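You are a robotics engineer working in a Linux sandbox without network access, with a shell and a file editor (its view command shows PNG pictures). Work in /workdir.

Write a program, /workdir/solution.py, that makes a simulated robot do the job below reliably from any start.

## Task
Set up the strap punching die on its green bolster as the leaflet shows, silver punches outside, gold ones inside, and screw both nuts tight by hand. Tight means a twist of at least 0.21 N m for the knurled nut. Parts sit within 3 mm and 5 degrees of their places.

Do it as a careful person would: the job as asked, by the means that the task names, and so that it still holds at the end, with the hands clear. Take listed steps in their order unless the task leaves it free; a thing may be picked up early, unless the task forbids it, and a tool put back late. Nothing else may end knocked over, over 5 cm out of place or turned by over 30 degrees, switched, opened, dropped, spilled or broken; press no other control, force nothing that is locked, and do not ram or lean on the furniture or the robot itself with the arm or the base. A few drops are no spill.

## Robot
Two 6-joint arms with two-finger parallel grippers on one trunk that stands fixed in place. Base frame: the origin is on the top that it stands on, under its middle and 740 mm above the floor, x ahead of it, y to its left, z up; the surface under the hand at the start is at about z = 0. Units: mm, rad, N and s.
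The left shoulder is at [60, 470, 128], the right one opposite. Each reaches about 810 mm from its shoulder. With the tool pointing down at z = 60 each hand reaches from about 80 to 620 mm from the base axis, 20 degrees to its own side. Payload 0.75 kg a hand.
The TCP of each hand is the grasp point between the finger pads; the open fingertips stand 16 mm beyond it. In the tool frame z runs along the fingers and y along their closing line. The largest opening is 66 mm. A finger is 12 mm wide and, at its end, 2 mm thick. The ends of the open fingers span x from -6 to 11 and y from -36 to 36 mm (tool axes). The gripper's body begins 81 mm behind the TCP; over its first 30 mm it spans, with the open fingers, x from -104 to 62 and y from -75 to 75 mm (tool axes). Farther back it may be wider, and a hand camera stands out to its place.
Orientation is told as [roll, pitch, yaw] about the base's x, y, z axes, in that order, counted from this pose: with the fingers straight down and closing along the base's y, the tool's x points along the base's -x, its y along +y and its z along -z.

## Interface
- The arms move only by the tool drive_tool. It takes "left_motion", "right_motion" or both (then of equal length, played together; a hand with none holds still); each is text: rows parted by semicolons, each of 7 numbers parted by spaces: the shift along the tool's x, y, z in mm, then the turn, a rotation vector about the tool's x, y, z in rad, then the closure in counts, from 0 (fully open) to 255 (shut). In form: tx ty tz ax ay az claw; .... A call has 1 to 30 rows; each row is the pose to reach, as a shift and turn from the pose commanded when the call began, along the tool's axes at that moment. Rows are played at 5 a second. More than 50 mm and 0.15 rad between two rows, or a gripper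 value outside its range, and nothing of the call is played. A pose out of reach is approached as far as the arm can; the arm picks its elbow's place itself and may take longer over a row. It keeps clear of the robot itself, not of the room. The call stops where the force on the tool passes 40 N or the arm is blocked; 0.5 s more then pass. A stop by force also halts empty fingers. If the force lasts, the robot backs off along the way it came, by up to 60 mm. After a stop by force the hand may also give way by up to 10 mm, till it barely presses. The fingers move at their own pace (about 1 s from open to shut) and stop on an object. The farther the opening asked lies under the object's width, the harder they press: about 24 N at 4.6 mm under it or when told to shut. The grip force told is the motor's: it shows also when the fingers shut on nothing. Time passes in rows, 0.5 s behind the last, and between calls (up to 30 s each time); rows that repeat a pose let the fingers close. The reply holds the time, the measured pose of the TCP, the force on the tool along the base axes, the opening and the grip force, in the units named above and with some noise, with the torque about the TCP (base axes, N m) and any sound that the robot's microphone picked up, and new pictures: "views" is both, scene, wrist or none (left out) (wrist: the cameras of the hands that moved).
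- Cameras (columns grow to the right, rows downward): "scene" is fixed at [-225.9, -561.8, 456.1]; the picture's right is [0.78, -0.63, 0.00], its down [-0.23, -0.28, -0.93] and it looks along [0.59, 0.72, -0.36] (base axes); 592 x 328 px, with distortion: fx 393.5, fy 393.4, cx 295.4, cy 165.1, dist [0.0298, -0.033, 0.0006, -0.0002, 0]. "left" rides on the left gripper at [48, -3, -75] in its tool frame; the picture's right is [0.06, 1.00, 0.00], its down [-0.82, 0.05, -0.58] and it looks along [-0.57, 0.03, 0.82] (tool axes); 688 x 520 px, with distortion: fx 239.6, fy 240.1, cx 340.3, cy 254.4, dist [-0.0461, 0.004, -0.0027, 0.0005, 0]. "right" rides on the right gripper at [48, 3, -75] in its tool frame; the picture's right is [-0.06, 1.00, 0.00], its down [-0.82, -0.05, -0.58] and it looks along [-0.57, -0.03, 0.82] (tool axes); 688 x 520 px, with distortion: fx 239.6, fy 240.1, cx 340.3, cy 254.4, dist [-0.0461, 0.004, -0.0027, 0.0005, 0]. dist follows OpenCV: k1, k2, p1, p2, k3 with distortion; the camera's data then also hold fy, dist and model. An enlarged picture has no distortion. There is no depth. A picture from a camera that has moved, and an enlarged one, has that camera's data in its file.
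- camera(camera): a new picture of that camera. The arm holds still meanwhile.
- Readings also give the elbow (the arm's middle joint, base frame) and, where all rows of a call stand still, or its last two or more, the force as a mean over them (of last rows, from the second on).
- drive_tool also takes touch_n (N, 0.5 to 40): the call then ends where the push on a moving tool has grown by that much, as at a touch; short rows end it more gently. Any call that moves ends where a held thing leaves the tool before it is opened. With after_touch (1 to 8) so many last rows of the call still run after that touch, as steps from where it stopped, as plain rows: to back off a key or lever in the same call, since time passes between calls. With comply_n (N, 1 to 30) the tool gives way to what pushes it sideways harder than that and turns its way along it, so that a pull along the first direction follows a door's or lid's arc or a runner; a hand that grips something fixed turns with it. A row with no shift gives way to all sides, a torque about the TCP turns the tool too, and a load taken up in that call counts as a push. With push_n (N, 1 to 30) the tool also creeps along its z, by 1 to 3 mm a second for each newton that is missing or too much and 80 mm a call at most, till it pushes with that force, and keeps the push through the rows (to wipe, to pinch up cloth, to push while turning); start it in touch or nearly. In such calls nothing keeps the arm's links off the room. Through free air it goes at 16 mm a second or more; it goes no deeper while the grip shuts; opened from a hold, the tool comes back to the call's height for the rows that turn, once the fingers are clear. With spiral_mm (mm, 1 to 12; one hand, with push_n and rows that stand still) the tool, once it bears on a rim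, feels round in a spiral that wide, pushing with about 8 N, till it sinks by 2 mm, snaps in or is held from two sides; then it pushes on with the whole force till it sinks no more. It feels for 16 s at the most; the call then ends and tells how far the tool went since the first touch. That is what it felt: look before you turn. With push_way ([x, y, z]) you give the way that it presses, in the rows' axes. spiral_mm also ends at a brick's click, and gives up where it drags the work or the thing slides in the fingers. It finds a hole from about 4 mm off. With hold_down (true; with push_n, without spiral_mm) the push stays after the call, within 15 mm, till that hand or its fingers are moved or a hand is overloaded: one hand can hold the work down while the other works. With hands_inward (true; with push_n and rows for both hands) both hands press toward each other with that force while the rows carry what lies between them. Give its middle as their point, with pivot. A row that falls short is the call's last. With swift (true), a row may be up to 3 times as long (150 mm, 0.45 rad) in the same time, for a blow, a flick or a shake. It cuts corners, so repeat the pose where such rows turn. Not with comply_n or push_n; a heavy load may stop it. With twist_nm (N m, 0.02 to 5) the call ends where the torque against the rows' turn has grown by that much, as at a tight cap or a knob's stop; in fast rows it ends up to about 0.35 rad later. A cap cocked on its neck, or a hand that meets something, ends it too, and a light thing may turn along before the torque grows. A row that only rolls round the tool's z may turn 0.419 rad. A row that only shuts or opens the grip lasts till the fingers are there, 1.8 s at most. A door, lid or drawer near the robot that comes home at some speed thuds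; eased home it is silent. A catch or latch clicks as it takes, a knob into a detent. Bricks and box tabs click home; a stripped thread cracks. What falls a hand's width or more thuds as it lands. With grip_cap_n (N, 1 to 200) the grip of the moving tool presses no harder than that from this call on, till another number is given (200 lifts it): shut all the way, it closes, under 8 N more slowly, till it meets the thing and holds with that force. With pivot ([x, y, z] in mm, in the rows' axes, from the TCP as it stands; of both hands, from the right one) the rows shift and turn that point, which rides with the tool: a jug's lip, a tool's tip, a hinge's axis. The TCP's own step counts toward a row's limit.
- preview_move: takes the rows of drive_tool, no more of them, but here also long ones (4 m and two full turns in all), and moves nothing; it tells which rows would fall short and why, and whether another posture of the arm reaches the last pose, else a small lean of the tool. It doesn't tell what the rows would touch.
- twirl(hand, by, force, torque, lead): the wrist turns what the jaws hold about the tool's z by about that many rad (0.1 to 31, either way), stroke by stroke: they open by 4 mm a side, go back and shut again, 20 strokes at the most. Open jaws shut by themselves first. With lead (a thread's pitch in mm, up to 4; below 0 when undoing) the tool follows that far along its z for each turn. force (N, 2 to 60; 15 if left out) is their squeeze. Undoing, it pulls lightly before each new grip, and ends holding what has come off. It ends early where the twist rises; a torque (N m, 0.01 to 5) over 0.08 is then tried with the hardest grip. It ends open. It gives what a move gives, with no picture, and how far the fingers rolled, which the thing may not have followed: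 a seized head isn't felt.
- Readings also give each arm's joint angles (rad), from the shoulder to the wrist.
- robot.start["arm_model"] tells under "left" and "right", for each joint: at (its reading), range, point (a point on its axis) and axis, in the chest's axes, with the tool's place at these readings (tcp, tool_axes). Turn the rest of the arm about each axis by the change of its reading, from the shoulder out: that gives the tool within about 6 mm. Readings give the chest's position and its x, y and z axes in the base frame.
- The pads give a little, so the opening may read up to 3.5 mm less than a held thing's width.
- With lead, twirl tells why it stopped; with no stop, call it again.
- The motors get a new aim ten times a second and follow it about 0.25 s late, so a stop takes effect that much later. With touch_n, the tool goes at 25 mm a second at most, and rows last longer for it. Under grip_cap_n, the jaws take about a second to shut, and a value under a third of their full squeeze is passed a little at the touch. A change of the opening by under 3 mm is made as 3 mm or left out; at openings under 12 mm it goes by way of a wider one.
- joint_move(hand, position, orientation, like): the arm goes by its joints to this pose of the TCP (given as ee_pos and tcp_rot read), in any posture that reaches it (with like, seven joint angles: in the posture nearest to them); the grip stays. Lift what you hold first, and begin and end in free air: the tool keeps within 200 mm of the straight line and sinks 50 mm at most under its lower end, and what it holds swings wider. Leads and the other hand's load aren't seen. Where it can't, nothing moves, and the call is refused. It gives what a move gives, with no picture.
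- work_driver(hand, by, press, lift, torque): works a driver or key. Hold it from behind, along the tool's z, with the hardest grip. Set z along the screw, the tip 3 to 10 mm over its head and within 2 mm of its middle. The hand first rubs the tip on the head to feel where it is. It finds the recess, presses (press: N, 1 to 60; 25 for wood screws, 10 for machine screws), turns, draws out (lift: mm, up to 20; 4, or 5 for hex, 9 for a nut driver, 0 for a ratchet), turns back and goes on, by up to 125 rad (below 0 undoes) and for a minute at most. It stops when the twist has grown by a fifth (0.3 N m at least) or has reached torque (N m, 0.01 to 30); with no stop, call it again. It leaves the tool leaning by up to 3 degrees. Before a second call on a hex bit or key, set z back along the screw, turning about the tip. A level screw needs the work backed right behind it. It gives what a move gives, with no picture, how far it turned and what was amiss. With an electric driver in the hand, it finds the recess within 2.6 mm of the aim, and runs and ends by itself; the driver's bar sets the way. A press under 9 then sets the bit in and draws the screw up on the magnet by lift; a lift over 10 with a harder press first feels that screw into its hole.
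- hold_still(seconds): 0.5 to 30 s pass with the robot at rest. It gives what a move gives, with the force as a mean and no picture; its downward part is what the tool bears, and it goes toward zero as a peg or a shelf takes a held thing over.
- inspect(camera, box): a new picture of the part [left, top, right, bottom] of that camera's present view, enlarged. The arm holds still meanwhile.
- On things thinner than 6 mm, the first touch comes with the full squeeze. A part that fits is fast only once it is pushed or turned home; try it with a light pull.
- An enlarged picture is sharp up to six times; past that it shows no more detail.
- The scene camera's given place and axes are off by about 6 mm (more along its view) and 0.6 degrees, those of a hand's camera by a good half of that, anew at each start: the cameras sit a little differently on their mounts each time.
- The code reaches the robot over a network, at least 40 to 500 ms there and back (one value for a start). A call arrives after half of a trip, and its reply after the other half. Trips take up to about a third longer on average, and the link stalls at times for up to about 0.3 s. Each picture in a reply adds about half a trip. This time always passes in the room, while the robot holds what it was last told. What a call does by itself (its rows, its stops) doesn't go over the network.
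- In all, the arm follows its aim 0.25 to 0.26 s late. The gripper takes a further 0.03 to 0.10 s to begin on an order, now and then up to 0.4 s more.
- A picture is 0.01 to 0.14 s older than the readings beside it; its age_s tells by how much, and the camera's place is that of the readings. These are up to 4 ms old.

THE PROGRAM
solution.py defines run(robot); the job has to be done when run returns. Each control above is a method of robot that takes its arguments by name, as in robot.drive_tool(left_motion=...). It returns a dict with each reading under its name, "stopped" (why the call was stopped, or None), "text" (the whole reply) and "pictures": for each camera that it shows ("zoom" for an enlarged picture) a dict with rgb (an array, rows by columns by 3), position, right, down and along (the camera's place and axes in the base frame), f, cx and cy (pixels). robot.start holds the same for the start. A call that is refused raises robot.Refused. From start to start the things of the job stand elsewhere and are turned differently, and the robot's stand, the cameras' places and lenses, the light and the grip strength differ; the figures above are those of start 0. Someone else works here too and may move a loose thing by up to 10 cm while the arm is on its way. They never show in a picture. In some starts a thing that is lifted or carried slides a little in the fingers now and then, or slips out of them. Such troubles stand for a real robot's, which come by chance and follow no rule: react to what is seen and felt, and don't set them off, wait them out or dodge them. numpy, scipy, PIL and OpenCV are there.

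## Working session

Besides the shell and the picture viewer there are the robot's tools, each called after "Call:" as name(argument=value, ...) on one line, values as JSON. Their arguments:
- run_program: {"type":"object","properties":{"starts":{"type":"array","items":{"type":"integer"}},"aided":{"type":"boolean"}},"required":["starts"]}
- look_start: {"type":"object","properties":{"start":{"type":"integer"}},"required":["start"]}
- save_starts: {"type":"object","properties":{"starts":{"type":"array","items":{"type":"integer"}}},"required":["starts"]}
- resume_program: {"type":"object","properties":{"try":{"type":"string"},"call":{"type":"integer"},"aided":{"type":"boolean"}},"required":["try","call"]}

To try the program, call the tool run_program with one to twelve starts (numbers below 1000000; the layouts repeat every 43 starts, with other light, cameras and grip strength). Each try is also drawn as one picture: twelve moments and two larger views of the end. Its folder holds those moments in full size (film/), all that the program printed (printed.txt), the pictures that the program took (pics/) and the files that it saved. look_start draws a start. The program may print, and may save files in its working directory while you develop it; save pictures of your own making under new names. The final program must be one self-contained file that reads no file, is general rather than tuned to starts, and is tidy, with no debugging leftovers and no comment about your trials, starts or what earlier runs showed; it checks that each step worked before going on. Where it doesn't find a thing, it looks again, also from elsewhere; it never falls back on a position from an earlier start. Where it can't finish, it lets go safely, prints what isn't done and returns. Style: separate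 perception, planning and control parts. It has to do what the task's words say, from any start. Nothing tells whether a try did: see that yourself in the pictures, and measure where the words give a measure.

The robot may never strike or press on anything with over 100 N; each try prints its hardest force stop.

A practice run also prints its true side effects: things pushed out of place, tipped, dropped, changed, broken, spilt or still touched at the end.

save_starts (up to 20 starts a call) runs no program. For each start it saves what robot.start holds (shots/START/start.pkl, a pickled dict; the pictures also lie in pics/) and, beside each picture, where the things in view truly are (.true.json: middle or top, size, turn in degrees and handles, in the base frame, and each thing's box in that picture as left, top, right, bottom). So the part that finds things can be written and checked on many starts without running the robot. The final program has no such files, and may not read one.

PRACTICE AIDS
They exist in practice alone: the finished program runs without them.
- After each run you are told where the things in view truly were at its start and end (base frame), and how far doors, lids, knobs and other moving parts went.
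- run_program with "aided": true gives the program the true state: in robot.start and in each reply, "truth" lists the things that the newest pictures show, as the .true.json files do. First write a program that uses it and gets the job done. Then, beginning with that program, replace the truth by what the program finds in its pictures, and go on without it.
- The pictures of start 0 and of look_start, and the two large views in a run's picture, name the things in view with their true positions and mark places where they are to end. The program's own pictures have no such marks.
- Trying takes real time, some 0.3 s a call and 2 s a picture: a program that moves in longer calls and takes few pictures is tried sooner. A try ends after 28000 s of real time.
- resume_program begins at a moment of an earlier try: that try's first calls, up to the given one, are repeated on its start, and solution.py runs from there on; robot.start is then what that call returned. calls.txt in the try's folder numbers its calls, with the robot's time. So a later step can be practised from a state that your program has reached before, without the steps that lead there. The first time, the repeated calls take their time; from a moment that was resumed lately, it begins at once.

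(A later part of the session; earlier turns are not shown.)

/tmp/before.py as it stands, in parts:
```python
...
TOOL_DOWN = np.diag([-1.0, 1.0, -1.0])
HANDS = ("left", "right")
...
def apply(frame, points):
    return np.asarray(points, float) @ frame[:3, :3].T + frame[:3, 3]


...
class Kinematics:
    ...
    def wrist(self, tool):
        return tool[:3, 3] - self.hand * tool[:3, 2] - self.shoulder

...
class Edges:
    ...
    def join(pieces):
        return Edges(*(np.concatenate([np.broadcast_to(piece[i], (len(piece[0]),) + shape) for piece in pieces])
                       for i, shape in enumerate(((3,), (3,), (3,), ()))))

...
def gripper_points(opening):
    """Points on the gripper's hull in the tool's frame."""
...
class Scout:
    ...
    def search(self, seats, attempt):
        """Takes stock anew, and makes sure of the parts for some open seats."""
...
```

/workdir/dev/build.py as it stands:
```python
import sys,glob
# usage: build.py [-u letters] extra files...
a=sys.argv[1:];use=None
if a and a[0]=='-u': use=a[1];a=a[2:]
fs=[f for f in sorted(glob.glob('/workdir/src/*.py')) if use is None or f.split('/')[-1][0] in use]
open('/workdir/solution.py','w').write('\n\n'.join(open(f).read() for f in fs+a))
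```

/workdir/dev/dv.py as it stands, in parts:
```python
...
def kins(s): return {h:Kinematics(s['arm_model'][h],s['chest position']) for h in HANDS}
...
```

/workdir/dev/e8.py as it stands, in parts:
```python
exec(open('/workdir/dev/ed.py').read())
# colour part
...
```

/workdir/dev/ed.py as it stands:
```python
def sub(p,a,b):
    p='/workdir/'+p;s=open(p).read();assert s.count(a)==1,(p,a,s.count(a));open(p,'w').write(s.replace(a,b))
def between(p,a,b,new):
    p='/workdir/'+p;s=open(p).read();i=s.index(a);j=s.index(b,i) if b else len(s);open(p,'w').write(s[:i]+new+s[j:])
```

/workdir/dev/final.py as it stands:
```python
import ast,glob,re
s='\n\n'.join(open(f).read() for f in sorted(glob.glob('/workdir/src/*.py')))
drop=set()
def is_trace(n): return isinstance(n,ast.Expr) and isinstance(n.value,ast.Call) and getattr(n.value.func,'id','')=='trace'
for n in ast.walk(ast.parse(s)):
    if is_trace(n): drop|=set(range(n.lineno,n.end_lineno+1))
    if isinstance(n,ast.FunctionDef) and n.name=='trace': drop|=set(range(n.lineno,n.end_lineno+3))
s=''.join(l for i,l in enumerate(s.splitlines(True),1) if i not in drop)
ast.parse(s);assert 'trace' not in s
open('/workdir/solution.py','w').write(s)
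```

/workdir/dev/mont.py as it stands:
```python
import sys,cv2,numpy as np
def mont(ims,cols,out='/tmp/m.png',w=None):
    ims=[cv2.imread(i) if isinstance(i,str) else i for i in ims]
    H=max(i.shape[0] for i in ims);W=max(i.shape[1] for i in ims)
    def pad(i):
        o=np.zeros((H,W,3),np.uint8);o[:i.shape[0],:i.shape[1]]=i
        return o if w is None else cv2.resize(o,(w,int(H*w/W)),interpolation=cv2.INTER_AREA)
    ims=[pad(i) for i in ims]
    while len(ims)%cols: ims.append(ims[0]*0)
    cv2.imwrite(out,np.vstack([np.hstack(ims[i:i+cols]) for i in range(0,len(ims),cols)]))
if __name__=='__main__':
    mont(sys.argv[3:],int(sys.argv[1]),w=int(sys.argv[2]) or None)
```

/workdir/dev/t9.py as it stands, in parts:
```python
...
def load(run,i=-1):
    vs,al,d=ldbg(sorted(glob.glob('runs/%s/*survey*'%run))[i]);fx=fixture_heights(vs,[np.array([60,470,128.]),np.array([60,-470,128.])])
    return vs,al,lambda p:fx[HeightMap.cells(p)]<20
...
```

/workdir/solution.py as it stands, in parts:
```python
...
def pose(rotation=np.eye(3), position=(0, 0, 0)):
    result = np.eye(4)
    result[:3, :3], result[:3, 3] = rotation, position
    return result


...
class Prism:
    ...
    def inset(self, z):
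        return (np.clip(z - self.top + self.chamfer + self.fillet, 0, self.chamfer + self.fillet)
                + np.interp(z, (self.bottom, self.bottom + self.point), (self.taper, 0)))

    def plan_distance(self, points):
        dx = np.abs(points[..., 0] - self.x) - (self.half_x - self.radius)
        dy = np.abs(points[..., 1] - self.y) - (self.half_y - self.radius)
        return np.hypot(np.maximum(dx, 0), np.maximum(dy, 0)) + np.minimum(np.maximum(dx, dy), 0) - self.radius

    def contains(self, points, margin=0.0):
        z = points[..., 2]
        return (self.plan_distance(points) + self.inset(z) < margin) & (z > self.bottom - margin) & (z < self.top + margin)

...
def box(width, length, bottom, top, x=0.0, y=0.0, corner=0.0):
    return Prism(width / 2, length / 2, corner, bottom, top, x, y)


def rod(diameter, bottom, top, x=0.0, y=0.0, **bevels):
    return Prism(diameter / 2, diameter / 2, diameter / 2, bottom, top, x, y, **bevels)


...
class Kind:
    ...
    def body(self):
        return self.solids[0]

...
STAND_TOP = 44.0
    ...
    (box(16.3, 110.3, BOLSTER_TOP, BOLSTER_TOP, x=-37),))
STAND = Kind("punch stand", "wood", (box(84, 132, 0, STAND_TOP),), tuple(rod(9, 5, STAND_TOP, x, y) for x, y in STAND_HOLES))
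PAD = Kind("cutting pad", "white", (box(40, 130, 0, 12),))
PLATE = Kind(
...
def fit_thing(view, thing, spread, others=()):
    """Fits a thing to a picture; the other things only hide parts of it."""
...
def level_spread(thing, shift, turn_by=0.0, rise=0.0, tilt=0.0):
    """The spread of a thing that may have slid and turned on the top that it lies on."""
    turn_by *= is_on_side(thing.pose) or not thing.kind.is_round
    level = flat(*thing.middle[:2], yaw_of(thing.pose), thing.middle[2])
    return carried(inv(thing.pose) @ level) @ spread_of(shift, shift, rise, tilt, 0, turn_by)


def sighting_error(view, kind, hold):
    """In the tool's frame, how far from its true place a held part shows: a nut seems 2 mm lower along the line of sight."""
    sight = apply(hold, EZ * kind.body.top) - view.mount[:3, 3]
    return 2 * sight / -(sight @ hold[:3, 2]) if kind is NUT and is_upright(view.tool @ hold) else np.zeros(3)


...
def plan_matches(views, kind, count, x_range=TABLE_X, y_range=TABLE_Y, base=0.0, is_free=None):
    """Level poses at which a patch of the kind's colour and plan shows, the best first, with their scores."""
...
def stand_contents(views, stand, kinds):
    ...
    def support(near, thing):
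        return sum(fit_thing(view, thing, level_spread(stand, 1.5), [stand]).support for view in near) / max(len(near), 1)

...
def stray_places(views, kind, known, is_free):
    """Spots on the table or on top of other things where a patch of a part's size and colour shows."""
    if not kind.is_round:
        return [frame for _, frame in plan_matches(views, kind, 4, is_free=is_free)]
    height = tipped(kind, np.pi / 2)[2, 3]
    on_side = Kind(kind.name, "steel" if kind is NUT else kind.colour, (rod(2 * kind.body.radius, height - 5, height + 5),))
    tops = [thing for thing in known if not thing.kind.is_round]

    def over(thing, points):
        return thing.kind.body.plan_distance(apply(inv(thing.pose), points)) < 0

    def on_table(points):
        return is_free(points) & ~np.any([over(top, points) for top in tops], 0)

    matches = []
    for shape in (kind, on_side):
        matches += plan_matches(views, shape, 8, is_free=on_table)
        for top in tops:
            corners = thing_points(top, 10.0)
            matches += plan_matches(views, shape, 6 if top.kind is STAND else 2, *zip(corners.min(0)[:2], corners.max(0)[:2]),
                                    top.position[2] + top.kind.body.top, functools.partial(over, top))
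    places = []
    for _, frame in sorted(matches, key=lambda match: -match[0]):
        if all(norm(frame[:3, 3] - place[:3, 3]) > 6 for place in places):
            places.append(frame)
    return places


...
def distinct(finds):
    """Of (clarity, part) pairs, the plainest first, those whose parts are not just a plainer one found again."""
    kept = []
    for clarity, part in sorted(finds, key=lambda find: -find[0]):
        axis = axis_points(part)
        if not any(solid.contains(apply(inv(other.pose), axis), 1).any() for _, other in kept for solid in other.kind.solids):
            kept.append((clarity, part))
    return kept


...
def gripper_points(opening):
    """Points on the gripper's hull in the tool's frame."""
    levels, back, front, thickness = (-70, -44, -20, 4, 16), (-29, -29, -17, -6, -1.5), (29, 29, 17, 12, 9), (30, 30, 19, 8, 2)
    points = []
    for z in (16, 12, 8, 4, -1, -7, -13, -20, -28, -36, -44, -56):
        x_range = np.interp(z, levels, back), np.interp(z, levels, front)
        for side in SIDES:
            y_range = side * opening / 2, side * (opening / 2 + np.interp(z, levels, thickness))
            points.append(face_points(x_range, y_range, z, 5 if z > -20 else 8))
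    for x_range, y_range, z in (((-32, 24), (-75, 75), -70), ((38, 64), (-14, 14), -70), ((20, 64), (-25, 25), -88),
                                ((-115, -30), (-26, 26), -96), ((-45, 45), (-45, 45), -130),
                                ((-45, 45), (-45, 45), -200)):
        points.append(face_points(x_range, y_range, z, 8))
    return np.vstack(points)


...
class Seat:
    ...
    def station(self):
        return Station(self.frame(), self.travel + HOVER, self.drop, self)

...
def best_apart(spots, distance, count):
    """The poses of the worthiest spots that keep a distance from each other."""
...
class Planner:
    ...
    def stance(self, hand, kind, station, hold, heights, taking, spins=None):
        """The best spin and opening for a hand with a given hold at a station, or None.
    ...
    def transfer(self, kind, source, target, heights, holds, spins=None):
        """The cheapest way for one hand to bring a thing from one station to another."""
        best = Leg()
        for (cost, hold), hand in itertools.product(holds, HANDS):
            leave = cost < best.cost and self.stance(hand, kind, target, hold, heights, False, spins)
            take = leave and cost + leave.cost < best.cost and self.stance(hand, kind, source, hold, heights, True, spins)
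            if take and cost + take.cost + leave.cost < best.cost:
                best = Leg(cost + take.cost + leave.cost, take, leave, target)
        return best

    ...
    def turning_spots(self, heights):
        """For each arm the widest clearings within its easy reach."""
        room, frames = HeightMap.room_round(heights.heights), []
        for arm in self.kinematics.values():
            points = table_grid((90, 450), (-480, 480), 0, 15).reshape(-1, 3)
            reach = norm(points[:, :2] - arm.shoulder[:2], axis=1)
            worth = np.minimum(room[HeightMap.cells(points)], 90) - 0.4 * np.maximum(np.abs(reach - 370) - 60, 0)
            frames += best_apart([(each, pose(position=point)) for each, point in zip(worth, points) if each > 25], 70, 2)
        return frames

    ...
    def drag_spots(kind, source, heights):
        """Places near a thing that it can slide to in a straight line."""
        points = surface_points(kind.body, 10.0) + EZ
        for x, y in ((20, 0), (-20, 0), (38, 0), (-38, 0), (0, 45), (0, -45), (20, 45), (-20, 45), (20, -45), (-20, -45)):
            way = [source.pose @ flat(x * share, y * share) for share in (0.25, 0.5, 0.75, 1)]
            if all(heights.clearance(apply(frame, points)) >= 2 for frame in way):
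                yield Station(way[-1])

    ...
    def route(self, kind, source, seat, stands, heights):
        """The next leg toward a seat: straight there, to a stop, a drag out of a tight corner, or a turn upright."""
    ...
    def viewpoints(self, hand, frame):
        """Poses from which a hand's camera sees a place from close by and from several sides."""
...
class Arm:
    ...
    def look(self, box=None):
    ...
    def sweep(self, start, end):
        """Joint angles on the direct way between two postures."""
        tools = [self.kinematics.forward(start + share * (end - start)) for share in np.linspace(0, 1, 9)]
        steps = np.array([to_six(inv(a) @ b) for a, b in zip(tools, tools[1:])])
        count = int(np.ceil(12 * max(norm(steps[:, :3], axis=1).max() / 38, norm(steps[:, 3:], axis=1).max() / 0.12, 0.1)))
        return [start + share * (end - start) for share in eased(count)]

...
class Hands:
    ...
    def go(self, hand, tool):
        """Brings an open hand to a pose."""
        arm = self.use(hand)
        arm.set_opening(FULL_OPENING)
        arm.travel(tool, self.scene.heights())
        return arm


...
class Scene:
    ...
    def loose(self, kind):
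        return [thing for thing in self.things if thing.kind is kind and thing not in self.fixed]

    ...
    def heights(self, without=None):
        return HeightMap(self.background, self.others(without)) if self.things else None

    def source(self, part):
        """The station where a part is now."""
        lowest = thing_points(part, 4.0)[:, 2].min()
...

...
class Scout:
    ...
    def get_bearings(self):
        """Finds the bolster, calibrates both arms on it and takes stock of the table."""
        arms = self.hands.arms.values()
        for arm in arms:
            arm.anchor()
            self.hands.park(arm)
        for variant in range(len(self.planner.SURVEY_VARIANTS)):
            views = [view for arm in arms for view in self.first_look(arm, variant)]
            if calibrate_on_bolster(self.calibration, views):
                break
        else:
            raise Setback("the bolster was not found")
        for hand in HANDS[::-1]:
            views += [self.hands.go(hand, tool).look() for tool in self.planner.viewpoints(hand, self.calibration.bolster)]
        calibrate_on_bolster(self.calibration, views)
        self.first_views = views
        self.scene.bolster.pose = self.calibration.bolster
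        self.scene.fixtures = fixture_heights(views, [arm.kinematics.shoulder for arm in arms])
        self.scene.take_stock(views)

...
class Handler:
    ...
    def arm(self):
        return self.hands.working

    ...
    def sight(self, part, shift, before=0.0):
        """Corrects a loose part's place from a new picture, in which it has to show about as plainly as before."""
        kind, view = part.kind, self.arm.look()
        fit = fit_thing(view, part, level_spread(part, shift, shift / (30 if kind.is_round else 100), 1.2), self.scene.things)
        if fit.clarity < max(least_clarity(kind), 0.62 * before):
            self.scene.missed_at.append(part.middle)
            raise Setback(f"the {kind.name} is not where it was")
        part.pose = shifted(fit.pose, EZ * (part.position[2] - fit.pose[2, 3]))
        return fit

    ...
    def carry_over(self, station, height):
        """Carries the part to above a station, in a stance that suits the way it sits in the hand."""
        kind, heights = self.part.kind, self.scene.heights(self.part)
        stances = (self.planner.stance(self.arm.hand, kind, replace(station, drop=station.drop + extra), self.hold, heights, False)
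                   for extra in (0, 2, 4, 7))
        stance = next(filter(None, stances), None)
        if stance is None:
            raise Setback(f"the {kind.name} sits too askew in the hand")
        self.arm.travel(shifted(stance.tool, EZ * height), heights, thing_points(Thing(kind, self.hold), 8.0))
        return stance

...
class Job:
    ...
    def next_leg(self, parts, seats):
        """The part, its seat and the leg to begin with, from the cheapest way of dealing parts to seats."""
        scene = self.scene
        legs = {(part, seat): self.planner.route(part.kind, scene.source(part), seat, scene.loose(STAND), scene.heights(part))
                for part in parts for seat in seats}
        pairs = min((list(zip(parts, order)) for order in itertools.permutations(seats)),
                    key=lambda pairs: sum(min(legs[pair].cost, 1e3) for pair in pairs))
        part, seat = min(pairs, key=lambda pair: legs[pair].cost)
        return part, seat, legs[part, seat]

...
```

```bash
cd /workdir; python3 - <<'E'
exec(open('dev/ed.py').read())
B,C,D,F,G,H,I,J=['src/'+n+'.py' for n in 'b_models c_vision d_colour f_planning g_control h_scout i_handler j_job'.split()]
sub(B,'''        return (self.plan_distance(points) + self.inset(z) < margin) & (z > self.bottom - margin) & (z < self.top + margin)''',
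'''        within_plan = self.plan_distance(points) + self.inset(z) < margin
        return within_plan & (z > self.bottom - margin) & (z < self.top + margin)''')
sub(B,'''(box(84, 132, 0, STAND_TOP),), tuple(''','''(box(84, 132, 0, STAND_TOP),),
             tuple(''')
sub(C,'''"""In the tool's frame, how far from its true place a held part shows: a nut seems 2 mm lower along the line of sight."""''',
'''"""How far off a held part shows, in the tool's frame: a nut seems 2 mm lower along the line of sight."""''')
sub(D,'''        return sum(fit_thing(view, thing, level_spread(stand, 1.5), [stand]).support for view in near) / max(len(near), 1)''',
'''        fits = [fit_thing(view, thing, level_spread(stand, 1.5), [stand]) for view in near]
        return sum(fit.support for fit in fits) / max(len(fits), 1)''')
sub(D,'''else kind.colour, (rod(2 * kind.body.radius''','''else kind.colour,
                   (rod(2 * kind.body.radius''')
sub(D,'''            matches += plan_matches(views, shape, 6 if top.kind is STAND else 2, *zip(corners.min(0)[:2], corners.max(0)[:2]),
''','''            x_range, y_range, _ = zip(corners.min(0), corners.max(0))
            matches += plan_matches(views, shape, 6 if top.kind is STAND else 2, x_range, y_range,
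''')
sub(D,'''axis), 1).any() for _, other in kept for''','''axis), 1).any()
                   for _, other in kept for''')
sub(F,'''    levels, back, front, thickness = (-70, -44, -20, 4, 16), (-29, -29, -17, -6, -1.5), (29, 29, 17, 12, 9), (30, 30, 19, 8, 2)''',
'''    levels, thickness = (-70, -44, -20, 4, 16), (30, 30, 19, 8, 2)
    back, front = (-29, -29, -17, -6, -1.5), (29, 29, 17, 12, 9)''')
sub(F,'''            take = leave and cost + leave.cost < best.cost and self.stance(hand, kind, source, hold, heights, True, spins)''',
'''            promising = leave and cost + leave.cost < best.cost
            take = promising and self.stance(hand, kind, source, hold, heights, True, spins)''')
sub(F,'''            frames += best_apart([(each, pose(position=point)) for each, point in zip(worth, points) if each > 25], 70, 2)''',
'''            spots = [(each, pose(position=point)) for each, point in zip(worth, points) if each > 25]
            frames += best_apart(spots, 70, 2)''')
sub(F,'''(0, 45), (0, -45), (20, 45),''','''(0, 45), (0, -45),
                     (20, 45),''')
sub(G,'''        count = int(np.ceil(12 * max(norm(steps[:, :3], axis=1).max() / 38, norm(steps[:, 3:], axis=1).max() / 0.12, 0.1)))''',
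'''        shift, swing = norm(steps[:, :3], axis=1).max(), norm(steps[:, 3:], axis=1).max()
        count = int(np.ceil(12 * max(shift / 38, swing / 0.12, 0.1)))''')
sub(H,'''            views += [self.hands.go(hand, tool).look() for tool in self.planner.viewpoints(hand, self.calibration.bolster)]''',
'''            tools = self.planner.viewpoints(hand, self.calibration.bolster)
            views += [self.hands.go(hand, tool).look() for tool in tools]''')
sub(I,'''        fit = fit_thing(view, part, level_spread(part, shift, shift / (30 if kind.is_round else 100), 1.2), self.scene.things)''',
'''        spread = level_spread(part, shift, shift / (30 if kind.is_round else 100), 1.2)
        fit = fit_thing(view, part, spread, self.scene.things)''')
sub(I,'''        stances = (self.planner.stance(self.arm.hand, kind, replace(station, drop=station.drop + extra), self.hold, heights, False)
                   for extra in (0, 2, 4, 7))''','''        stations = (replace(station, drop=station.drop + extra) for extra in (0, 2, 4, 7))
        stances = (self.planner.stance(self.arm.hand, kind, each, self.hold, heights, False) for each in stations)''')
sub(J,'''        scene = self.scene
        legs = {(part, seat): self.planner.route(part.kind, scene.source(part), seat, scene.loose(STAND), scene.heights(part))''',
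'''        scene, stands = self.scene, self.scene.loose(STAND)
        legs = {(part, seat): self.planner.route(part.kind, scene.source(part), seat, stands, scene.heights(part))''')
E
python3 dev/final.py; awk 'length>120' solution.py; python3 -c "import solution"; python3 dev/build.py dev/harness.py; rm -rf keep/src_022; cp -r src keep/src_022
```

```text
(no output)
```

Call:
run_program(starts=[32,33,34,35,36,48])

```text
start 32: the program ran to its end; ended at 1317 s after 717 calls; force stops 0; side effects: none; picture: runs/022_start32/film.png
truly, at the start (base frame, mm): cutting pad middle [169.0, 229.0, 6.0], turned 139.0 degrees; guide plate middle [423.0, 56.0, 6.0], turned -72.0 degrees; striker bar middle [436.0, -254.0, 5.0], turned 100.0 degrees; wide hole punch middle [352.0, -160.0, 34.0], turned -90.0 degrees; fine hole punch middle [352.0, -204.0, 34.0], turned -90.0 degrees; fine hole punch middle [302.0, -160.0, 34.0], turned -90.0 degrees; wide hole punch middle [301.0, -248.0, 34.0], turned -90.0 degrees; gauge peg middle [302.0, -204.0, 45.0], turned -90.0 degrees; spacer bush middle [180.0, 21.0, 8.0], turned 57.0 degrees; die spring middle [310.0, 268.0, 20.0], turned -125.0 degrees; gauge peg middle [351.0, -248.0, 45.0], turned -90.0 degrees; spacer bush middle [228.0, -46.0, 8.0], turned -173.0 degrees; die spring middle [178.0, -100.0, 20.0], turned 139.0 degrees; knurled nut middle [129.0, -42.0, 8.0], turned -170.0 degrees; knurled nut middle [191.0, -183.0, 8.0], turned 128.0 degrees; punch stand middle [327.0, -204.0, 22.0], turned -90.0 degrees
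truly, at the end (base frame, mm): cutting pad middle [316.0, -11.0, 24.0], turned 90.0 degrees; guide plate middle [315.0, -10.0, 44.0], turned -90.0 degrees; striker bar middle [315.0, -11.0, 95.0], turned 90.0 degrees; wide hole punch middle [316.0, -58.0, 59.0], turned -30.0 degrees; fine hole punch middle [315.0, -26.0, 59.0], turned -89.0 degrees; fine hole punch middle [316.0, 6.0, 59.0], turned -75.0 degrees; wide hole punch middle [315.0, 38.0, 59.0], turned -45.0 degrees; gauge peg middle [357.0, 30.0, 23.0], turned 30.0 degrees; spacer bush middle [315.0, 78.0, 30.0], turned 57.0 degrees; die spring middle [315.0, 78.0, 70.0], turned -139.0 degrees; gauge peg middle [357.0, -50.0, 23.0], turned -135.0 degrees; spacer bush middle [315.0, -98.0, 30.0], turned -126.0 degrees; die spring middle [315.0, -98.0, 70.0], turned 127.0 degrees; knurled nut middle [315.0, 78.0, 107.0], turned -162.0 degrees; knurled nut middle [315.0, -98.0, 107.0], turned 135.0 degrees; slotted loop middle [260.0, -420.0, 24.0], turned -1.0 degrees
Setback: the guide plate is not where it was
Setback: the right arm did not arrive: stopped in row 5 (right hand): the held thing left the tool; the commanded pose is now the measured one
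The die is set up and both nuts are tight.
real 2303 s, cpu 76 s, 403 MB

start 33: the program ran to its end; ended at 1120 s after 626 calls; force stops 0; side effects: none; picture: runs/022_start33/film.png
truly, at the start (base frame, mm): cutting pad middle [185.0, 262.0, 6.0], turned 108.0 degrees; guide plate middle [433.0, 48.0, 6.0], turned -92.0 degrees; striker bar middle [226.0, -72.0, 5.0], turned -71.0 degrees; wide hole punch middle [464.0, -101.0, 34.0], turned -91.0 degrees; fine hole punch middle [463.0, -145.0, 34.0], turned -91.0 degrees; fine hole punch middle [414.0, -100.0, 34.0], turned -91.0 degrees; wide hole punch middle [412.0, -188.0, 34.0], turned -91.0 degrees; gauge peg middle [413.0, -144.0, 45.0], turned -91.0 degrees; spacer bush middle [503.0, 239.0, 8.0], turned 2.0 degrees; die spring middle [263.0, 124.0, 20.0], turned 4.0 degrees; gauge peg middle [462.0, -189.0, 45.0], turned -91.0 degrees; spacer bush middle [136.0, -60.0, 8.0], turned 179.0 degrees; die spring middle [128.0, -13.0, 20.0], turned 149.0 degrees; knurled nut middle [65.0, -61.0, 8.0], turned 91.0 degrees; knurled nut middle [146.0, -205.0, 8.0], turned 83.0 degrees; punch stand middle [438.0, -145.0, 22.0], turned -91.0 degrees
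truly, at the end (base frame, mm): cutting pad middle [316.0, -11.0, 24.0], turned 90.0 degrees; guide plate middle [315.0, -9.0, 44.0], turned -90.0 degrees; striker bar middle [315.0, -10.0, 95.0], turned -90.0 degrees; wide hole punch middle [316.0, 39.0, 59.0], turned -75.0 degrees; fine hole punch middle [315.0, -26.0, 59.0], turned -89.0 degrees; fine hole punch middle [315.0, 7.0, 59.0], turned -60.0 degrees; wide hole punch middle [315.0, -58.0, 59.0], turned -60.0 degrees; gauge peg middle [357.0, 30.0, 23.0], turned 30.0 degrees; spacer bush middle [315.0, 78.0, 30.0], turned -114.0 degrees; die spring middle [315.0, 78.0, 70.0], turned -6.0 degrees; gauge peg middle [357.0, -50.0, 23.0], turned -120.0 degrees; spacer bush middle [315.0, -98.0, 30.0], turned 142.0 degrees; die spring middle [316.0, -98.0, 70.0], turned -160.0 degrees; knurled nut middle [315.0, 78.0, 107.0], turned -6.0 degrees; knurled nut middle [315.0, -98.0, 107.0], turned 62.0 degrees; slotted loop middle [260.0, -420.0, 24.0], turned -1.0 degrees
The die is set up and both nuts are tight.
real 2133 s, cpu 55 s, 324 MB

start 34: the program ran to its end; ended at 1556 s after 693 calls; force stops 0; side effects: none; picture: runs/022_start34/film.png
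truly, at the start (base frame, mm): cutting pad middle [180.0, 27.0, 6.0], turned -108.0 degrees; guide plate middle [432.0, 228.0, 6.0], turned 70.0 degrees; striker bar middle [443.0, -162.0, 5.0], turned -109.0 degrees; wide hole punch middle [307.0, -159.0, 34.0], turned -78.0 degrees; fine hole punch middle [316.0, -202.0, 34.0], turned -78.0 degrees; fine hole punch middle [258.0, -169.0, 34.0], turned -78.0 degrees; wide hole punch middle [276.0, -255.0, 34.0], turned -78.0 degrees; gauge peg middle [267.0, -212.0, 45.0], turned -78.0 degrees; die spring middle [276.0, 266.0, 20.0], turned -43.0 degrees; gauge peg middle [325.0, -245.0, 45.0], turned -78.0 degrees; spacer bush middle [315.0, 154.0, 8.0], turned -150.0 degrees; die spring middle [157.0, 248.0, 20.0], turned -9.0 degrees; knurled nut middle [113.0, -225.0, 8.0], turned 132.0 degrees; knurled nut middle [172.0, -299.0, 8.0], turned 141.0 degrees; punch stand middle [292.0, -207.0, 22.0], turned -78.0 degrees; leaflet middle [615.0, 30.0, 133.0], turned -90.0 degrees
truly, at the end (base frame, mm): cutting pad middle [315.0, -10.0, 24.0], turned -90.0 degrees; guide plate middle [315.0, -10.0, 44.0], turned 90.0 degrees; striker bar middle [315.0, -11.0, 95.0], turned -90.0 degrees; wide hole punch middle [316.0, 38.0, 59.0], turned -60.0 degrees; fine hole punch middle [315.0, -26.0, 59.0], turned -90.0 degrees; fine hole punch middle [315.0, 6.0, 59.0], turned -60.0 degrees; wide hole punch middle [316.0, -58.0, 59.0], turned -30.0 degrees; gauge peg middle [357.0, 30.0, 23.0], turned -148.0 degrees; spacer bush middle [315.0, 78.0, 30.0], turned 146.0 degrees; die spring middle [315.0, -99.0, 70.0], turned -92.0 degrees; gauge peg middle [357.0, -50.0, 23.0], turned -105.0 degrees; spacer bush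 middle [315.0, -98.0, 30.0], turned -142.0 degrees; die spring middle [315.0, 78.0, 70.0], turned -8.0 degrees; knurled nut middle [315.0, 78.0, 107.0], turned 94.0 degrees; knurled nut middle [315.0, -98.0, 107.0], turned 132.0 degrees; slotted loop middle [260.0, -420.0, 24.0], turned -1.0 degrees
Setback: the striker bar is not where it was
The die is set up and both nuts are tight.
real 2722 s, cpu 69 s, 401 MB

start 35: the program ran to its end; ended at 1280 s after 618 calls; force stops 0; side effects: none; picture: runs/022_start35/film.png
truly, at the start (base frame, mm): cutting pad middle [75.0, 192.0, 6.0], turned -119.0 degrees; guide plate middle [475.0, 94.0, 6.0], turned -93.0 degrees; striker bar middle [447.0, -131.0, 5.0], turned -105.0 degrees; wide hole punch middle [363.0, -180.0, 34.0], turned -88.0 degrees; fine hole punch middle [365.0, -224.0, 34.0], turned -88.0 degrees; fine hole punch middle [313.0, -182.0, 34.0], turned -88.0 degrees; wide hole punch middle [317.0, -270.0, 34.0], turned -88.0 degrees; gauge peg middle [315.0, -226.0, 45.0], turned -88.0 degrees; spacer bush middle [219.0, 126.0, 8.0], turned 58.0 degrees; die spring middle [315.0, 161.0, 20.0], turned -151.0 degrees; gauge peg middle [367.0, -268.0, 45.0], turned -88.0 degrees; spacer bush middle [148.0, 8.0, 8.0], turned -161.0 degrees; die spring middle [300.0, 271.0, 20.0], turned 157.0 degrees; knurled nut middle [220.0, 40.0, 8.0], turned -172.0 degrees; knurled nut middle [221.0, -191.0, 8.0], turned -114.0 degrees; punch stand middle [340.0, -225.0, 22.0], turned -88.0 degrees
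truly, at the end (base frame, mm): cutting pad middle [315.0, -9.0, 24.0], turned -90.0 degrees; guide plate middle [315.0, -11.0, 44.0], turned -90.0 degrees; striker bar middle [315.0, -11.0, 95.0], turned -90.0 degrees; wide hole punch middle [316.0, -58.0, 59.0], turned -30.0 degrees; gauge peg middle [357.0, 30.0, 23.0], turned -150.0 degrees; die spring middle [316.0, -98.0, 70.0], turned -173.0 degrees; gauge peg middle [357.0, -50.0, 23.0], turned -120.0 degrees; spacer bush middle [315.0, -98.0, 30.0], turned -146.0 degrees; die spring middle [315.0, 78.0, 70.0], turned 142.0 degrees; knurled nut middle [315.0, 78.0, 107.0], turned 150.0 degrees; knurled nut middle [315.0, -98.0, 107.0], turned -125.0 degrees; slotted loop middle [260.0, -420.0, 24.0], turned -1.0 degrees; slotted loop middle [260.0, -480.0, 24.0], turned 1.0 degrees; slotted loop middle [350.0, -420.0, 24.0], turned 1.0 degrees; slotted loop middle [350.0, -480.0, 24.0], turned -1.0 degrees; slotted loop middle [260.0, -540.0, 24.0], turned 0.0 degrees
The die is set up and both nuts are tight.
real 2267 s, cpu 54 s, 317 MB

start 36: the program ran to its end; ended at 1360 s after 752 calls; force stops 0; side effects: none; picture: runs/022_start36/film.png
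truly, at the start (base frame, mm): cutting pad middle [160.0, 235.0, 6.0], turned -15.0 degrees; guide plate middle [420.0, 67.0, 6.0], turned -72.0 degrees; striker bar middle [437.0, -163.0, 5.0], turned -84.0 degrees; wide hole punch middle [367.0, -242.0, 34.0], turned -88.0 degrees; fine hole punch middle [369.0, -286.0, 34.0], turned -88.0 degrees; fine hole punch middle [317.0, -244.0, 34.0], turned -88.0 degrees; wide hole punch middle [321.0, -332.0, 34.0], turned -88.0 degrees; gauge peg middle [319.0, -288.0, 45.0], turned -88.0 degrees; die spring middle [310.0, 163.0, 20.0], turned 56.0 degrees; gauge peg middle [371.0, -330.0, 45.0], turned -88.0 degrees; spacer bush middle [183.0, 103.0, 8.0], turned 41.0 degrees; die spring middle [253.0, 20.0, 20.0], turned 104.0 degrees; knurled nut middle [226.0, -213.0, 8.0], turned 26.0 degrees; punch stand middle [344.0, -287.0, 22.0], turned -88.0 degrees; leaflet middle [612.0, -66.0, 133.0], turned -94.0 degrees; slotted loop middle [350.0, -420.0, 24.0], turned 1.0 degrees
truly, at the end (base frame, mm): cutting pad middle [315.0, -11.0, 24.0], turned -90.0 degrees; guide plate middle [315.0, -10.0, 44.0], turned -90.0 degrees; striker bar middle [315.0, -11.0, 95.0], turned -90.0 degrees; wide hole punch middle [315.0, -58.0, 59.0], turned -32.0 degrees; fine hole punch middle [316.0, 6.0, 59.0], turned -74.0 degrees; fine hole punch middle [315.0, -26.0, 59.0], turned -74.0 degrees; wide hole punch middle [316.0, 38.0, 59.0], turned -30.0 degrees; gauge peg middle [357.0, 30.0, 23.0], turned -135.0 degrees; spacer bush middle [315.0, -98.0, 30.0], turned -37.0 degrees; die spring middle [315.0, 78.0, 70.0], turned 28.0 degrees; gauge peg middle [357.0, -50.0, 23.0], turned -120.0 degrees; die spring middle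 [314.0, -98.0, 70.0], turned -141.0 degrees; knurled nut middle [315.0, -98.0, 107.0], turned 32.0 degrees; knurled nut middle [315.0, 78.0, 107.0], turned -44.0 degrees; slotted loop middle [260.0, -420.0, 24.0], turned -1.0 degrees; slotted loop middle [260.0, -480.0, 24.0], turned 1.0 degrees
Setback: the silver punch does not show in its place
The die is set up and both nuts are tight.
real 2485 s, cpu 69 s, 396 MB

start 48: the program ran to its end; ended at 1528 s after 825 calls; force stops 0; side effects: pd nut1 is still touched; picture: runs/022_start48/film.png
truly, at the start (base frame, mm): cutting pad middle [418.0, 378.0, 6.0], turned -39.0 degrees; guide plate middle [238.0, 26.0, 6.0], turned 88.0 degrees; striker bar middle [436.0, -243.0, 5.0], turned -70.0 degrees; wide hole punch middle [352.0, -174.0, 34.0], turned -90.0 degrees; fine hole punch middle [352.0, -218.0, 34.0], turned -90.0 degrees; fine hole punch middle [302.0, -174.0, 34.0], turned -90.0 degrees; wide hole punch middle [301.0, -262.0, 34.0], turned -90.0 degrees; gauge peg middle [302.0, -218.0, 45.0], turned -90.0 degrees; spacer bush middle [174.0, 55.0, 8.0], turned -72.0 degrees; die spring middle [279.0, 225.0, 20.0], turned -16.0 degrees; gauge peg middle [351.0, -262.0, 45.0], turned -90.0 degrees; spacer bush middle [399.0, 83.0, 8.0], turned 162.0 degrees; die spring middle [223.0, 198.0, 20.0], turned 61.0 degrees; knurled nut middle [114.0, -50.0, 8.0], turned -61.0 degrees; knurled nut middle [104.0, -249.0, 8.0], turned -4.0 degrees; punch stand middle [327.0, -218.0, 22.0], turned -90.0 degrees
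truly, at the end (base frame, mm): cutting pad middle [315.0, -10.0, 24.0], turned -90.0 degrees; guide plate middle [315.0, -10.0, 44.0], turned 90.0 degrees; striker bar middle [315.0, -11.0, 95.0], turned -90.0 degrees; fine hole punch middle [315.0, -26.0, 59.0], turned -90.0 degrees; fine hole punch middle [316.0, 6.0, 59.0], turned -45.0 degrees; wide hole punch middle [316.0, -58.0, 59.0], turned -45.0 degrees; gauge peg middle [357.0, -50.0, 23.0], turned 45.0 degrees; spacer bush middle [315.0, -98.0, 30.0], turned 67.0 degrees; die spring middle [315.0, 78.0, 70.0], turned -60.0 degrees; spacer bush middle [314.0, 78.0, 30.0], turned 100.0 degrees; die spring middle [315.0, -99.0, 70.0], turned 39.0 degrees; knurled nut middle [63.0, 19.0, 90.0], turned -97.0 degrees; slotted loop middle [260.0, -420.0, 24.0], turned -1.0 degrees; slotted loop middle [260.0, -480.0, 24.0], turned 1.0 degrees; slotted loop middle [260.0, -540.0, 24.0], turned 0.0 degrees; slotted loop middle [350.0, -420.0, 24.0], turned 1.0 degrees
Setback: the right arm did not arrive: stopped in row 9 (right hand): the held thing left the tool; the commanded pose is now the measured one
Setback: the right arm did not arrive: it fell short
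Setback: the left arm did not arrive: it fell short
Setback: the left arm did not arrive: it fell short
Setback: the left arm did not arrive: it fell short
Setback: the left arm did not arrive: it fell short
Setback: the left arm did not arrive: it fell short
Setback: the left arm did not arrive: it fell short
Setback: the left arm did not arrive: it fell short
Setback: the left arm did not arrive: it fell short
Setback: the left arm did not arrive: it fell short
Setback: the left arm did not arrive: it fell short
Stopped: the knurled nut could not be fitted. Not done: knurled nut.
real 2762 s, cpu 135 s, 406 MB
```

```bash
cd /workdir; grep -E "plan kind=(knurled|screw)|setback|exam|grip " runs/022_start48/trace.txt | uniq -f1 | tail -22 | cut -c1-190; grep -n -B1 -A1 -E "out of reach|fall short|fell short|would meet" runs/022_start48/replies.txt | cut -c1-330 | head -24; grep -E "check|setback|exam" runs/022_start36/trace.txt | uniq -f1 | sed -n 8,16p | cut -c1-170
```

```text
306 c490 t846 grip opening=28.30 miss=[-0.18  0.26 -0.79]
308 c493 t851 setback what=the right arm did not arrive: stopped in row 9 (right hand): the held thing left the tool; the commanded pose is now the measured one
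318 c534 t922 exam clarity=0.64 at=[116.11 -48.04   9.25] tilt=0.00
321 c546 t944 exam clarity=0.55 at=[  35.72 -254.52    5.75] tilt=180.00
324 c546 t944 plan kind=knurled nut y=88.00 cost=0.83 to=[315.2   81.67 100.  ] drag=False tilts=[0. 0.] how=('left', 0)
329 c557 t972 grip opening=28.10 miss=[ 0.41 -0.21 -0.42]
344 c572 t1001 plan kind=screw nut y=88.00 cost=0.01 how=left
385 c643 t1141 plan kind=knurled nut y=-88.00 cost=4.66 to=[ 96.54 113.46  14.8 ] drag=False tilts=[180.  90.] how=('right', 36)
390 c655 t1168 grip opening=28.80 miss=[-0.86 -0.51 -0.99]
392 c658 t1174 setback what=the right arm did not arrive: it fell short
404 c709 t1266 exam clarity=0.14 at=[314.69 -90.19 119.75] tilt=0.00
421 c724 t1315 exam clarity=0.48 at=[135.58  61.59  14.8 ] tilt=90.00
424 c724 t1315 plan kind=knurled nut y=-88.00 cost=0.79 to=[  90. -150.    0.] drag=False tilts=[90.  0.] how=('left', 45)
429 c735 t1340 grip opening=28.30 miss=[ 0.23  1.06 -2.33]
431 c738 t1347 setback what=the left arm did not arrive: it fell short
443 c790 t1442 exam clarity=0.16 at=[315.27 -94.67 109.25] tilt=0.00
461 c804 t1490 exam clarity=0.55 at=[ 87.64 118.31  14.8 ] tilt=90.00
464 c804 t1490 plan kind=knurled nut y=-88.00 cost=0.37 to=[  90. -150.    0.] drag=False tilts=[90.  0.] how=('left', 45)
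469 c814 t1514 grip opening=28.20 miss=[ 0.4   0.99 -1.7 ]
471 c817 t1521 setback what=the left arm did not arrive: it fell short
472 c818 t1522 setback what=the left arm did not arrive: it fell short
473 c819 t1522 setback what=the left arm did not arrive: it fell short
9171-right_elbow: [63.9, -342.1, 406.1]
9172:right hand out of reach, approached as far as the arm can: row 15 (row 15: the arm would meet the robot's body; short by 21.0 mm and 0.105 rad)
9173-right joints allow a turn about the tool's z of: [3.491, 0.0]
--
10278-left_elbow: [61.1, 353.1, 411.0]
10279:left hand out of reach, approached as far as the arm can: row 17 (row 17: the arm would meet the robot's body; short by 4.0 mm and 0.035 rad)
10280-right_ee_pos: [257.5, -452.8, 261.1]
--
11372-left_elbow: [50.8, 364.1, 415.0]
11373:left hand out of reach, approached as far as the arm can: row 18 (row 18: the arm would meet the robot's body; short by 6.0 mm and 0.052 rad)
11374-right_ee_pos: [257.8, -452.7, 260.1]
--
11394-left_elbow: [50.8, 364.1, 415.0]
11395:left hand out of reach, approached as far as the arm can: row 1 (row 1: the arm would meet the robot's body; short by 9.0 mm and 0.017 rad)
11396-right_ee_pos: [257.8, -452.7, 260.2]
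--
11416-left_elbow: [50.8, 364.1, 415.0]
11417:left hand out of reach, approached as far as the arm can: row 1 (row 1: the arm would meet the robot's body; short by 20.0 mm and 0.035 rad)
11418-right_ee_pos: [257.8, -452.7, 260.2]
--
11438-left_elbow: [51.0, 365.0, 414.9]
11439:left hand out of reach, approached as far as the arm can: row 1 (row 1: the arm would meet the robot's body; short by 21.0 mm and 0.035 rad)
11440-right_ee_pos: [257.8, -452.7, 260.2]
--
160 c287 t519 check support=0.77 clarity=0.44 off=[ 0.06  0.57 -0.27 -0.15  0.38 -0.  ]
182 c320 t566 check support=0.61 clarity=0.34 off=[-0.51 -0.9   4.06 -1.74  0.51  0.02]
183 c320 t566 setback what=the silver punch does not show in its place
195 c362 t640 exam clarity=0.53 at=[ 320.84 -332.43   53.  ] tilt=0.00
198 c373 t659 exam clarity=0.15 at=[314.38  39.46  81.5 ] tilt=0.00
201 c386 t687 exam clarity=0.47 at=[313.62 -58.24  81.5 ] tilt=0.00
222 c415 t728 check support=0.93 clarity=0.51 off=[-0.24 -0.03  0.16 -0.13  0.5  -0.  ]
238 c441 t765 check support=0.84 clarity=0.49 off=[ 0.01  0.29 -0.01  0.13  0.14  0.  ]
254 c470 t815 check support=0.90 clarity=0.65 off=[ 0.61 -0.87 -0.41  0.15  0.07  0.  ]
```

```bash
cd /workdir; rm -f /tmp/m.png; python3 - <<'E'
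import cv2
im=cv2.imread('runs/022_start48/film.png');cv2.imwrite('/tmp/m.png',im[400:])
E
```

```text
(no output)
```

View /tmp/m.png

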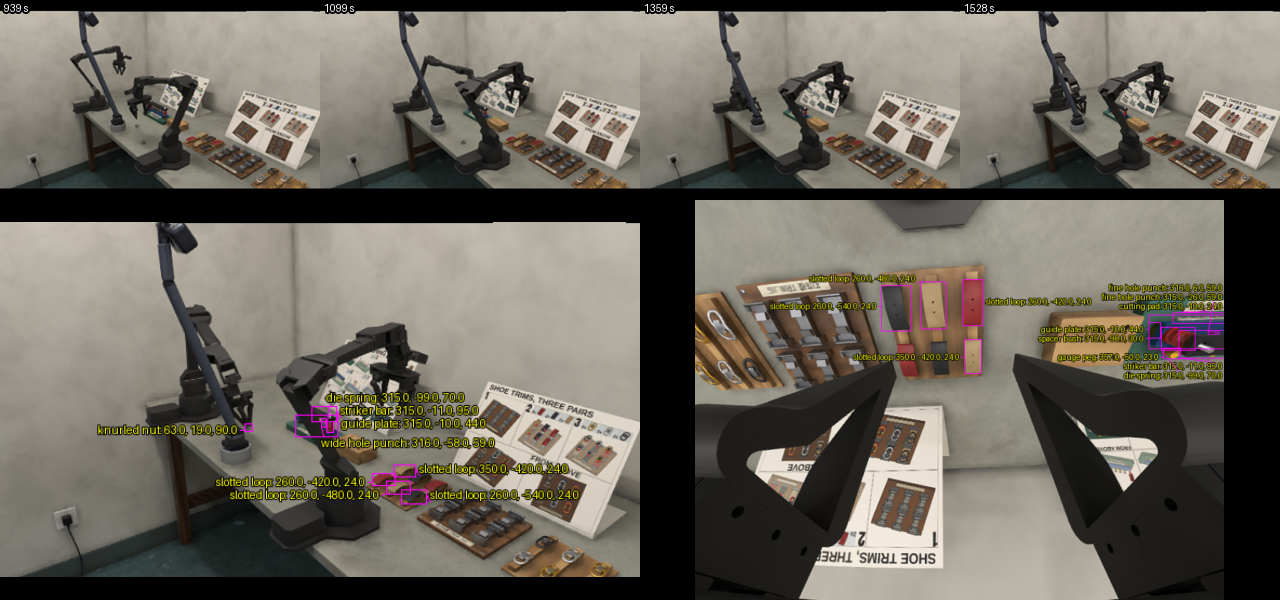

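```bash
cd /workdir; python3 - <<'E'
exec(open('/workdir/dev/dv.py').read())
import re
txt=open('runs/022_start48/replies.txt').read().split('== ')
print(txt[817][:60],'\n'.join(l for l in txt[817].split('\n')[1:] if not l.startswith('right'))[:900])
s=pickle.load(open(glob.glob('shots/*/start.pkl')[0],'rb'));K=kins(s)
def info(b,h):
    g=lambda k:eval(re.search(h+'_'+k+r': (.*)',b)[1]);T=pose(Rotation.from_euler('xyz',g('tcp_rot')).as_matrix()@TOOL_DOWN,g('ee_pos'))
    P=apply(T,gripper_points(round(g('grip_width'))));d=norm(P[:,:2],axis=1);i=d.argmin()
    return d[i],'tcp %s z %s hull %.0f at %s (tool %s) wrist %s'%(T[:3,3].round(),T[:3,2],d[i],P[i].round(),gripper_points(round(g('grip_width')))[i].round(),(K[h].wrist(T)+K[h].shoulder).round())
near=[]
for f in sorted(glob.glob('runs/0[12]*/replies.txt')):
    best=(1e9,'')
    for b in open(f).read().split('== ')[1:]:
        for h in HANDS:
            if h+'_tcp_rot' not in b or h+'_grip_width' not in b or not b.split()[1].startswith('drive') or h+'_motion' not in b.split('\n')[0]: continue
            m=re.search(h+r' hand out of reach.*',b)
            if m and 'body' in m[0]: print('BLOCK',f[5:16],b.split()[0],h,info(b,h)[1])
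            elif not m and norm(eval(re.search(h+r'_ee_pos: (.*)',b)[1])[:2])<170: best=min(best,info(b,h))
    if best[0]<75: near.append((best[0],f[5:16],best[1]))
for n in sorted(near)[:8]: print('ok',n[1],n[2])
E
```

```text
817 drive_tool {'left_motion': '..', 'views': 'none'}
clock: clock: 1520.8
left_ee_pos: [54.1, 27.5, 102.2]
left_tcp_rot: [0.351, 0.07, -2.971]
left_force: [0.4, 8.6, -2.4]
left_wrist_torque: [-0.07, -0.06, -0.06]
left_grip_width: 28.2
left_finger_force: 33.0
left_joint angles: [1.653, 0.157, 0.0, 1.845, -0.208, 0.824, -1.213]
left_elbow: [50.8, 364.1, 415.0]
left hand out of reach, approached as far as the arm can: row 18 (row 18: the arm would meet the robot's body; short by 6.0 mm and 0.052 rad)
left joints allow a turn about the tool's z of: [0.698, 0.0]
chest position: [0.0, -0.1, 128.3]
chest axes: [[1.0, 0.0, 0.0], [0.0, 1.0, 0.0], [0.0, 0.0, 1.0]]

BLOCK 019_start39 529 right tcp [  37. -350.  106.] z [ 0.15 -0.4  -0.9 ] hull 205 at [  21. -204.  145.] (tool [-115.  -26.  -96.]) wrist [   6. -271.  287.]
BLOCK 022_start48 658 right tcp [  18. -135.   97.] z [-0.28 -0.32 -0.91] hull 3 at [ -3.  -2. 162.] (tool [-115.    4.  -96.]) wrist [ 73. -71. 278.]
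BLOCK 022_start48 738 left tcp [108.   7. 102.] z [ 0.22 -0.37 -0.9 ] hull 10 at [ -2.  10. 181.] (tool [-92.  26. -96.]) wrist [ 65.  82. 282.]
BLOCK 022_start48 817 left tcp [ 54.  28. 102.] z [ 0.12 -0.33 -0.94] hull 20 at [ 20.   5. 180.] (tool [-32.  43. -70.]) wrist [ 30.  93. 289.]
BLOCK 022_start48 818 left tcp [ 53.  26. 104.] z [ 0.12 -0.33 -0.94] hull 20 at [ -0.  20. 238.] (tool [ -45.   45. -130.]) wrist [ 29.  92. 290.]
BLOCK 022_start48 819 left tcp [ 53.  26. 104.] z [ 0.12 -0.33 -0.93] hull 20 at [ -0.  20. 238.] (tool [ -45.   45. -130.]) wrist [ 29.  92. 290.]
BLOCK 022_start48 820 left tcp [ 53.  25. 104.] z [ 0.12 -0.34 -0.93] hull 20 at [ -0.  20. 238.] (tool [ -45.   45. -130.]) wrist [ 29.  93. 291.]
BLOCK 022_start48 821 left tcp [ 53.  25. 104.] z [ 0.12 -0.34 -0.93] hull 20 at [ -0.  20. 239.] (tool [ -45.   45. -130.]) wrist [ 29.  92. 291.]
BLOCK 022_start48 822 left tcp [ 53.  25. 105.] z [ 0.12 -0.34 -0.93] hull 20 at [ -0.  20. 239.] (tool [ -45.   45. -130.]) wrist [ 29.  93. 291.]
BLOCK 022_start48 823 left tcp [ 53.  25. 105.] z [ 0.12 -0.34 -0.93] hull 20 at [ -0.  20. 239.] (tool [ -45.   45. -130.]) wrist [ 29.  93. 292.]
BLOCK 022_start48 824 left tcp [ 53.  25. 105.] z [ 0.12 -0.34 -0.93] hull 19 at [ -0.  19. 240.] (tool [ -45.   45. -130.]) wrist [ 29.  92. 292.]
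BLOCK 022_start48 825 left tcp [ 53.  25. 105.] z [ 0.12 -0.34 -0.93] hull 20 at [ -0.  20. 240.] (tool [ -45.   45. -130.]) wrist [ 29.  93. 292.]
ok 022_start48 tcp [  18. -129.  138.] z [-0.28 -0.29 -0.91] hull 3 at [  0.   3. 206.] (tool [-115.    4.  -96.]) wrist [ 74. -70. 320.]
ok 018_start16 tcp [134.  84. 100.] z [ 0.36  0.29 -0.89] hull 17 at [ 10.  14. 252.] (tool [  38.  -45. -200.]) wrist [ 62.  26. 277.]
ok 019_start38 tcp [  60. -126.   19.] z [ 0.04 -0.04 -1.  ] hull 49 at [ 48.  -4. 109.] (tool [-115.   26.  -96.]) wrist [  52. -117.  218.]
ok 013_start2/ tcp [  47. -100.   82.] z [-0.14  0.   -0.99] hull 51 at [ 39. -32. 128.] (tool [ 29.  63. -44.]) wrist [  76. -100.  280.]
ok 020_start25 tcp [  80. -123.  137.] z [ 0.07 -0.21 -0.97] hull 53 at [ 18. -50. 322.] (tool [  45.  -38. -200.]) wrist [ 67. -80. 332.]
ok 017_start2/ tcp [ 50. -96.  92.] z [-0.2   0.06 -0.98] hull 55 at [ 46. -31. 141.] (tool [ 29.  63. -44.]) wrist [  90. -107.  287.]
ok 022_start33 tcp [ 66. -61.  59.] z [-0.4  -0.01 -0.91] hull 55 at [ 55.  -7. 111.] (tool [ 29.  55. -44.]) wrist [146. -59. 242.]
ok 015_start5/ tcp [112. -50.  94.] z [-0.01 -0.01 -1.  ] hull 57 at [ 56. -10. 182.] (tool [ 64. -25. -88.]) wrist [114. -47. 294.]
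```

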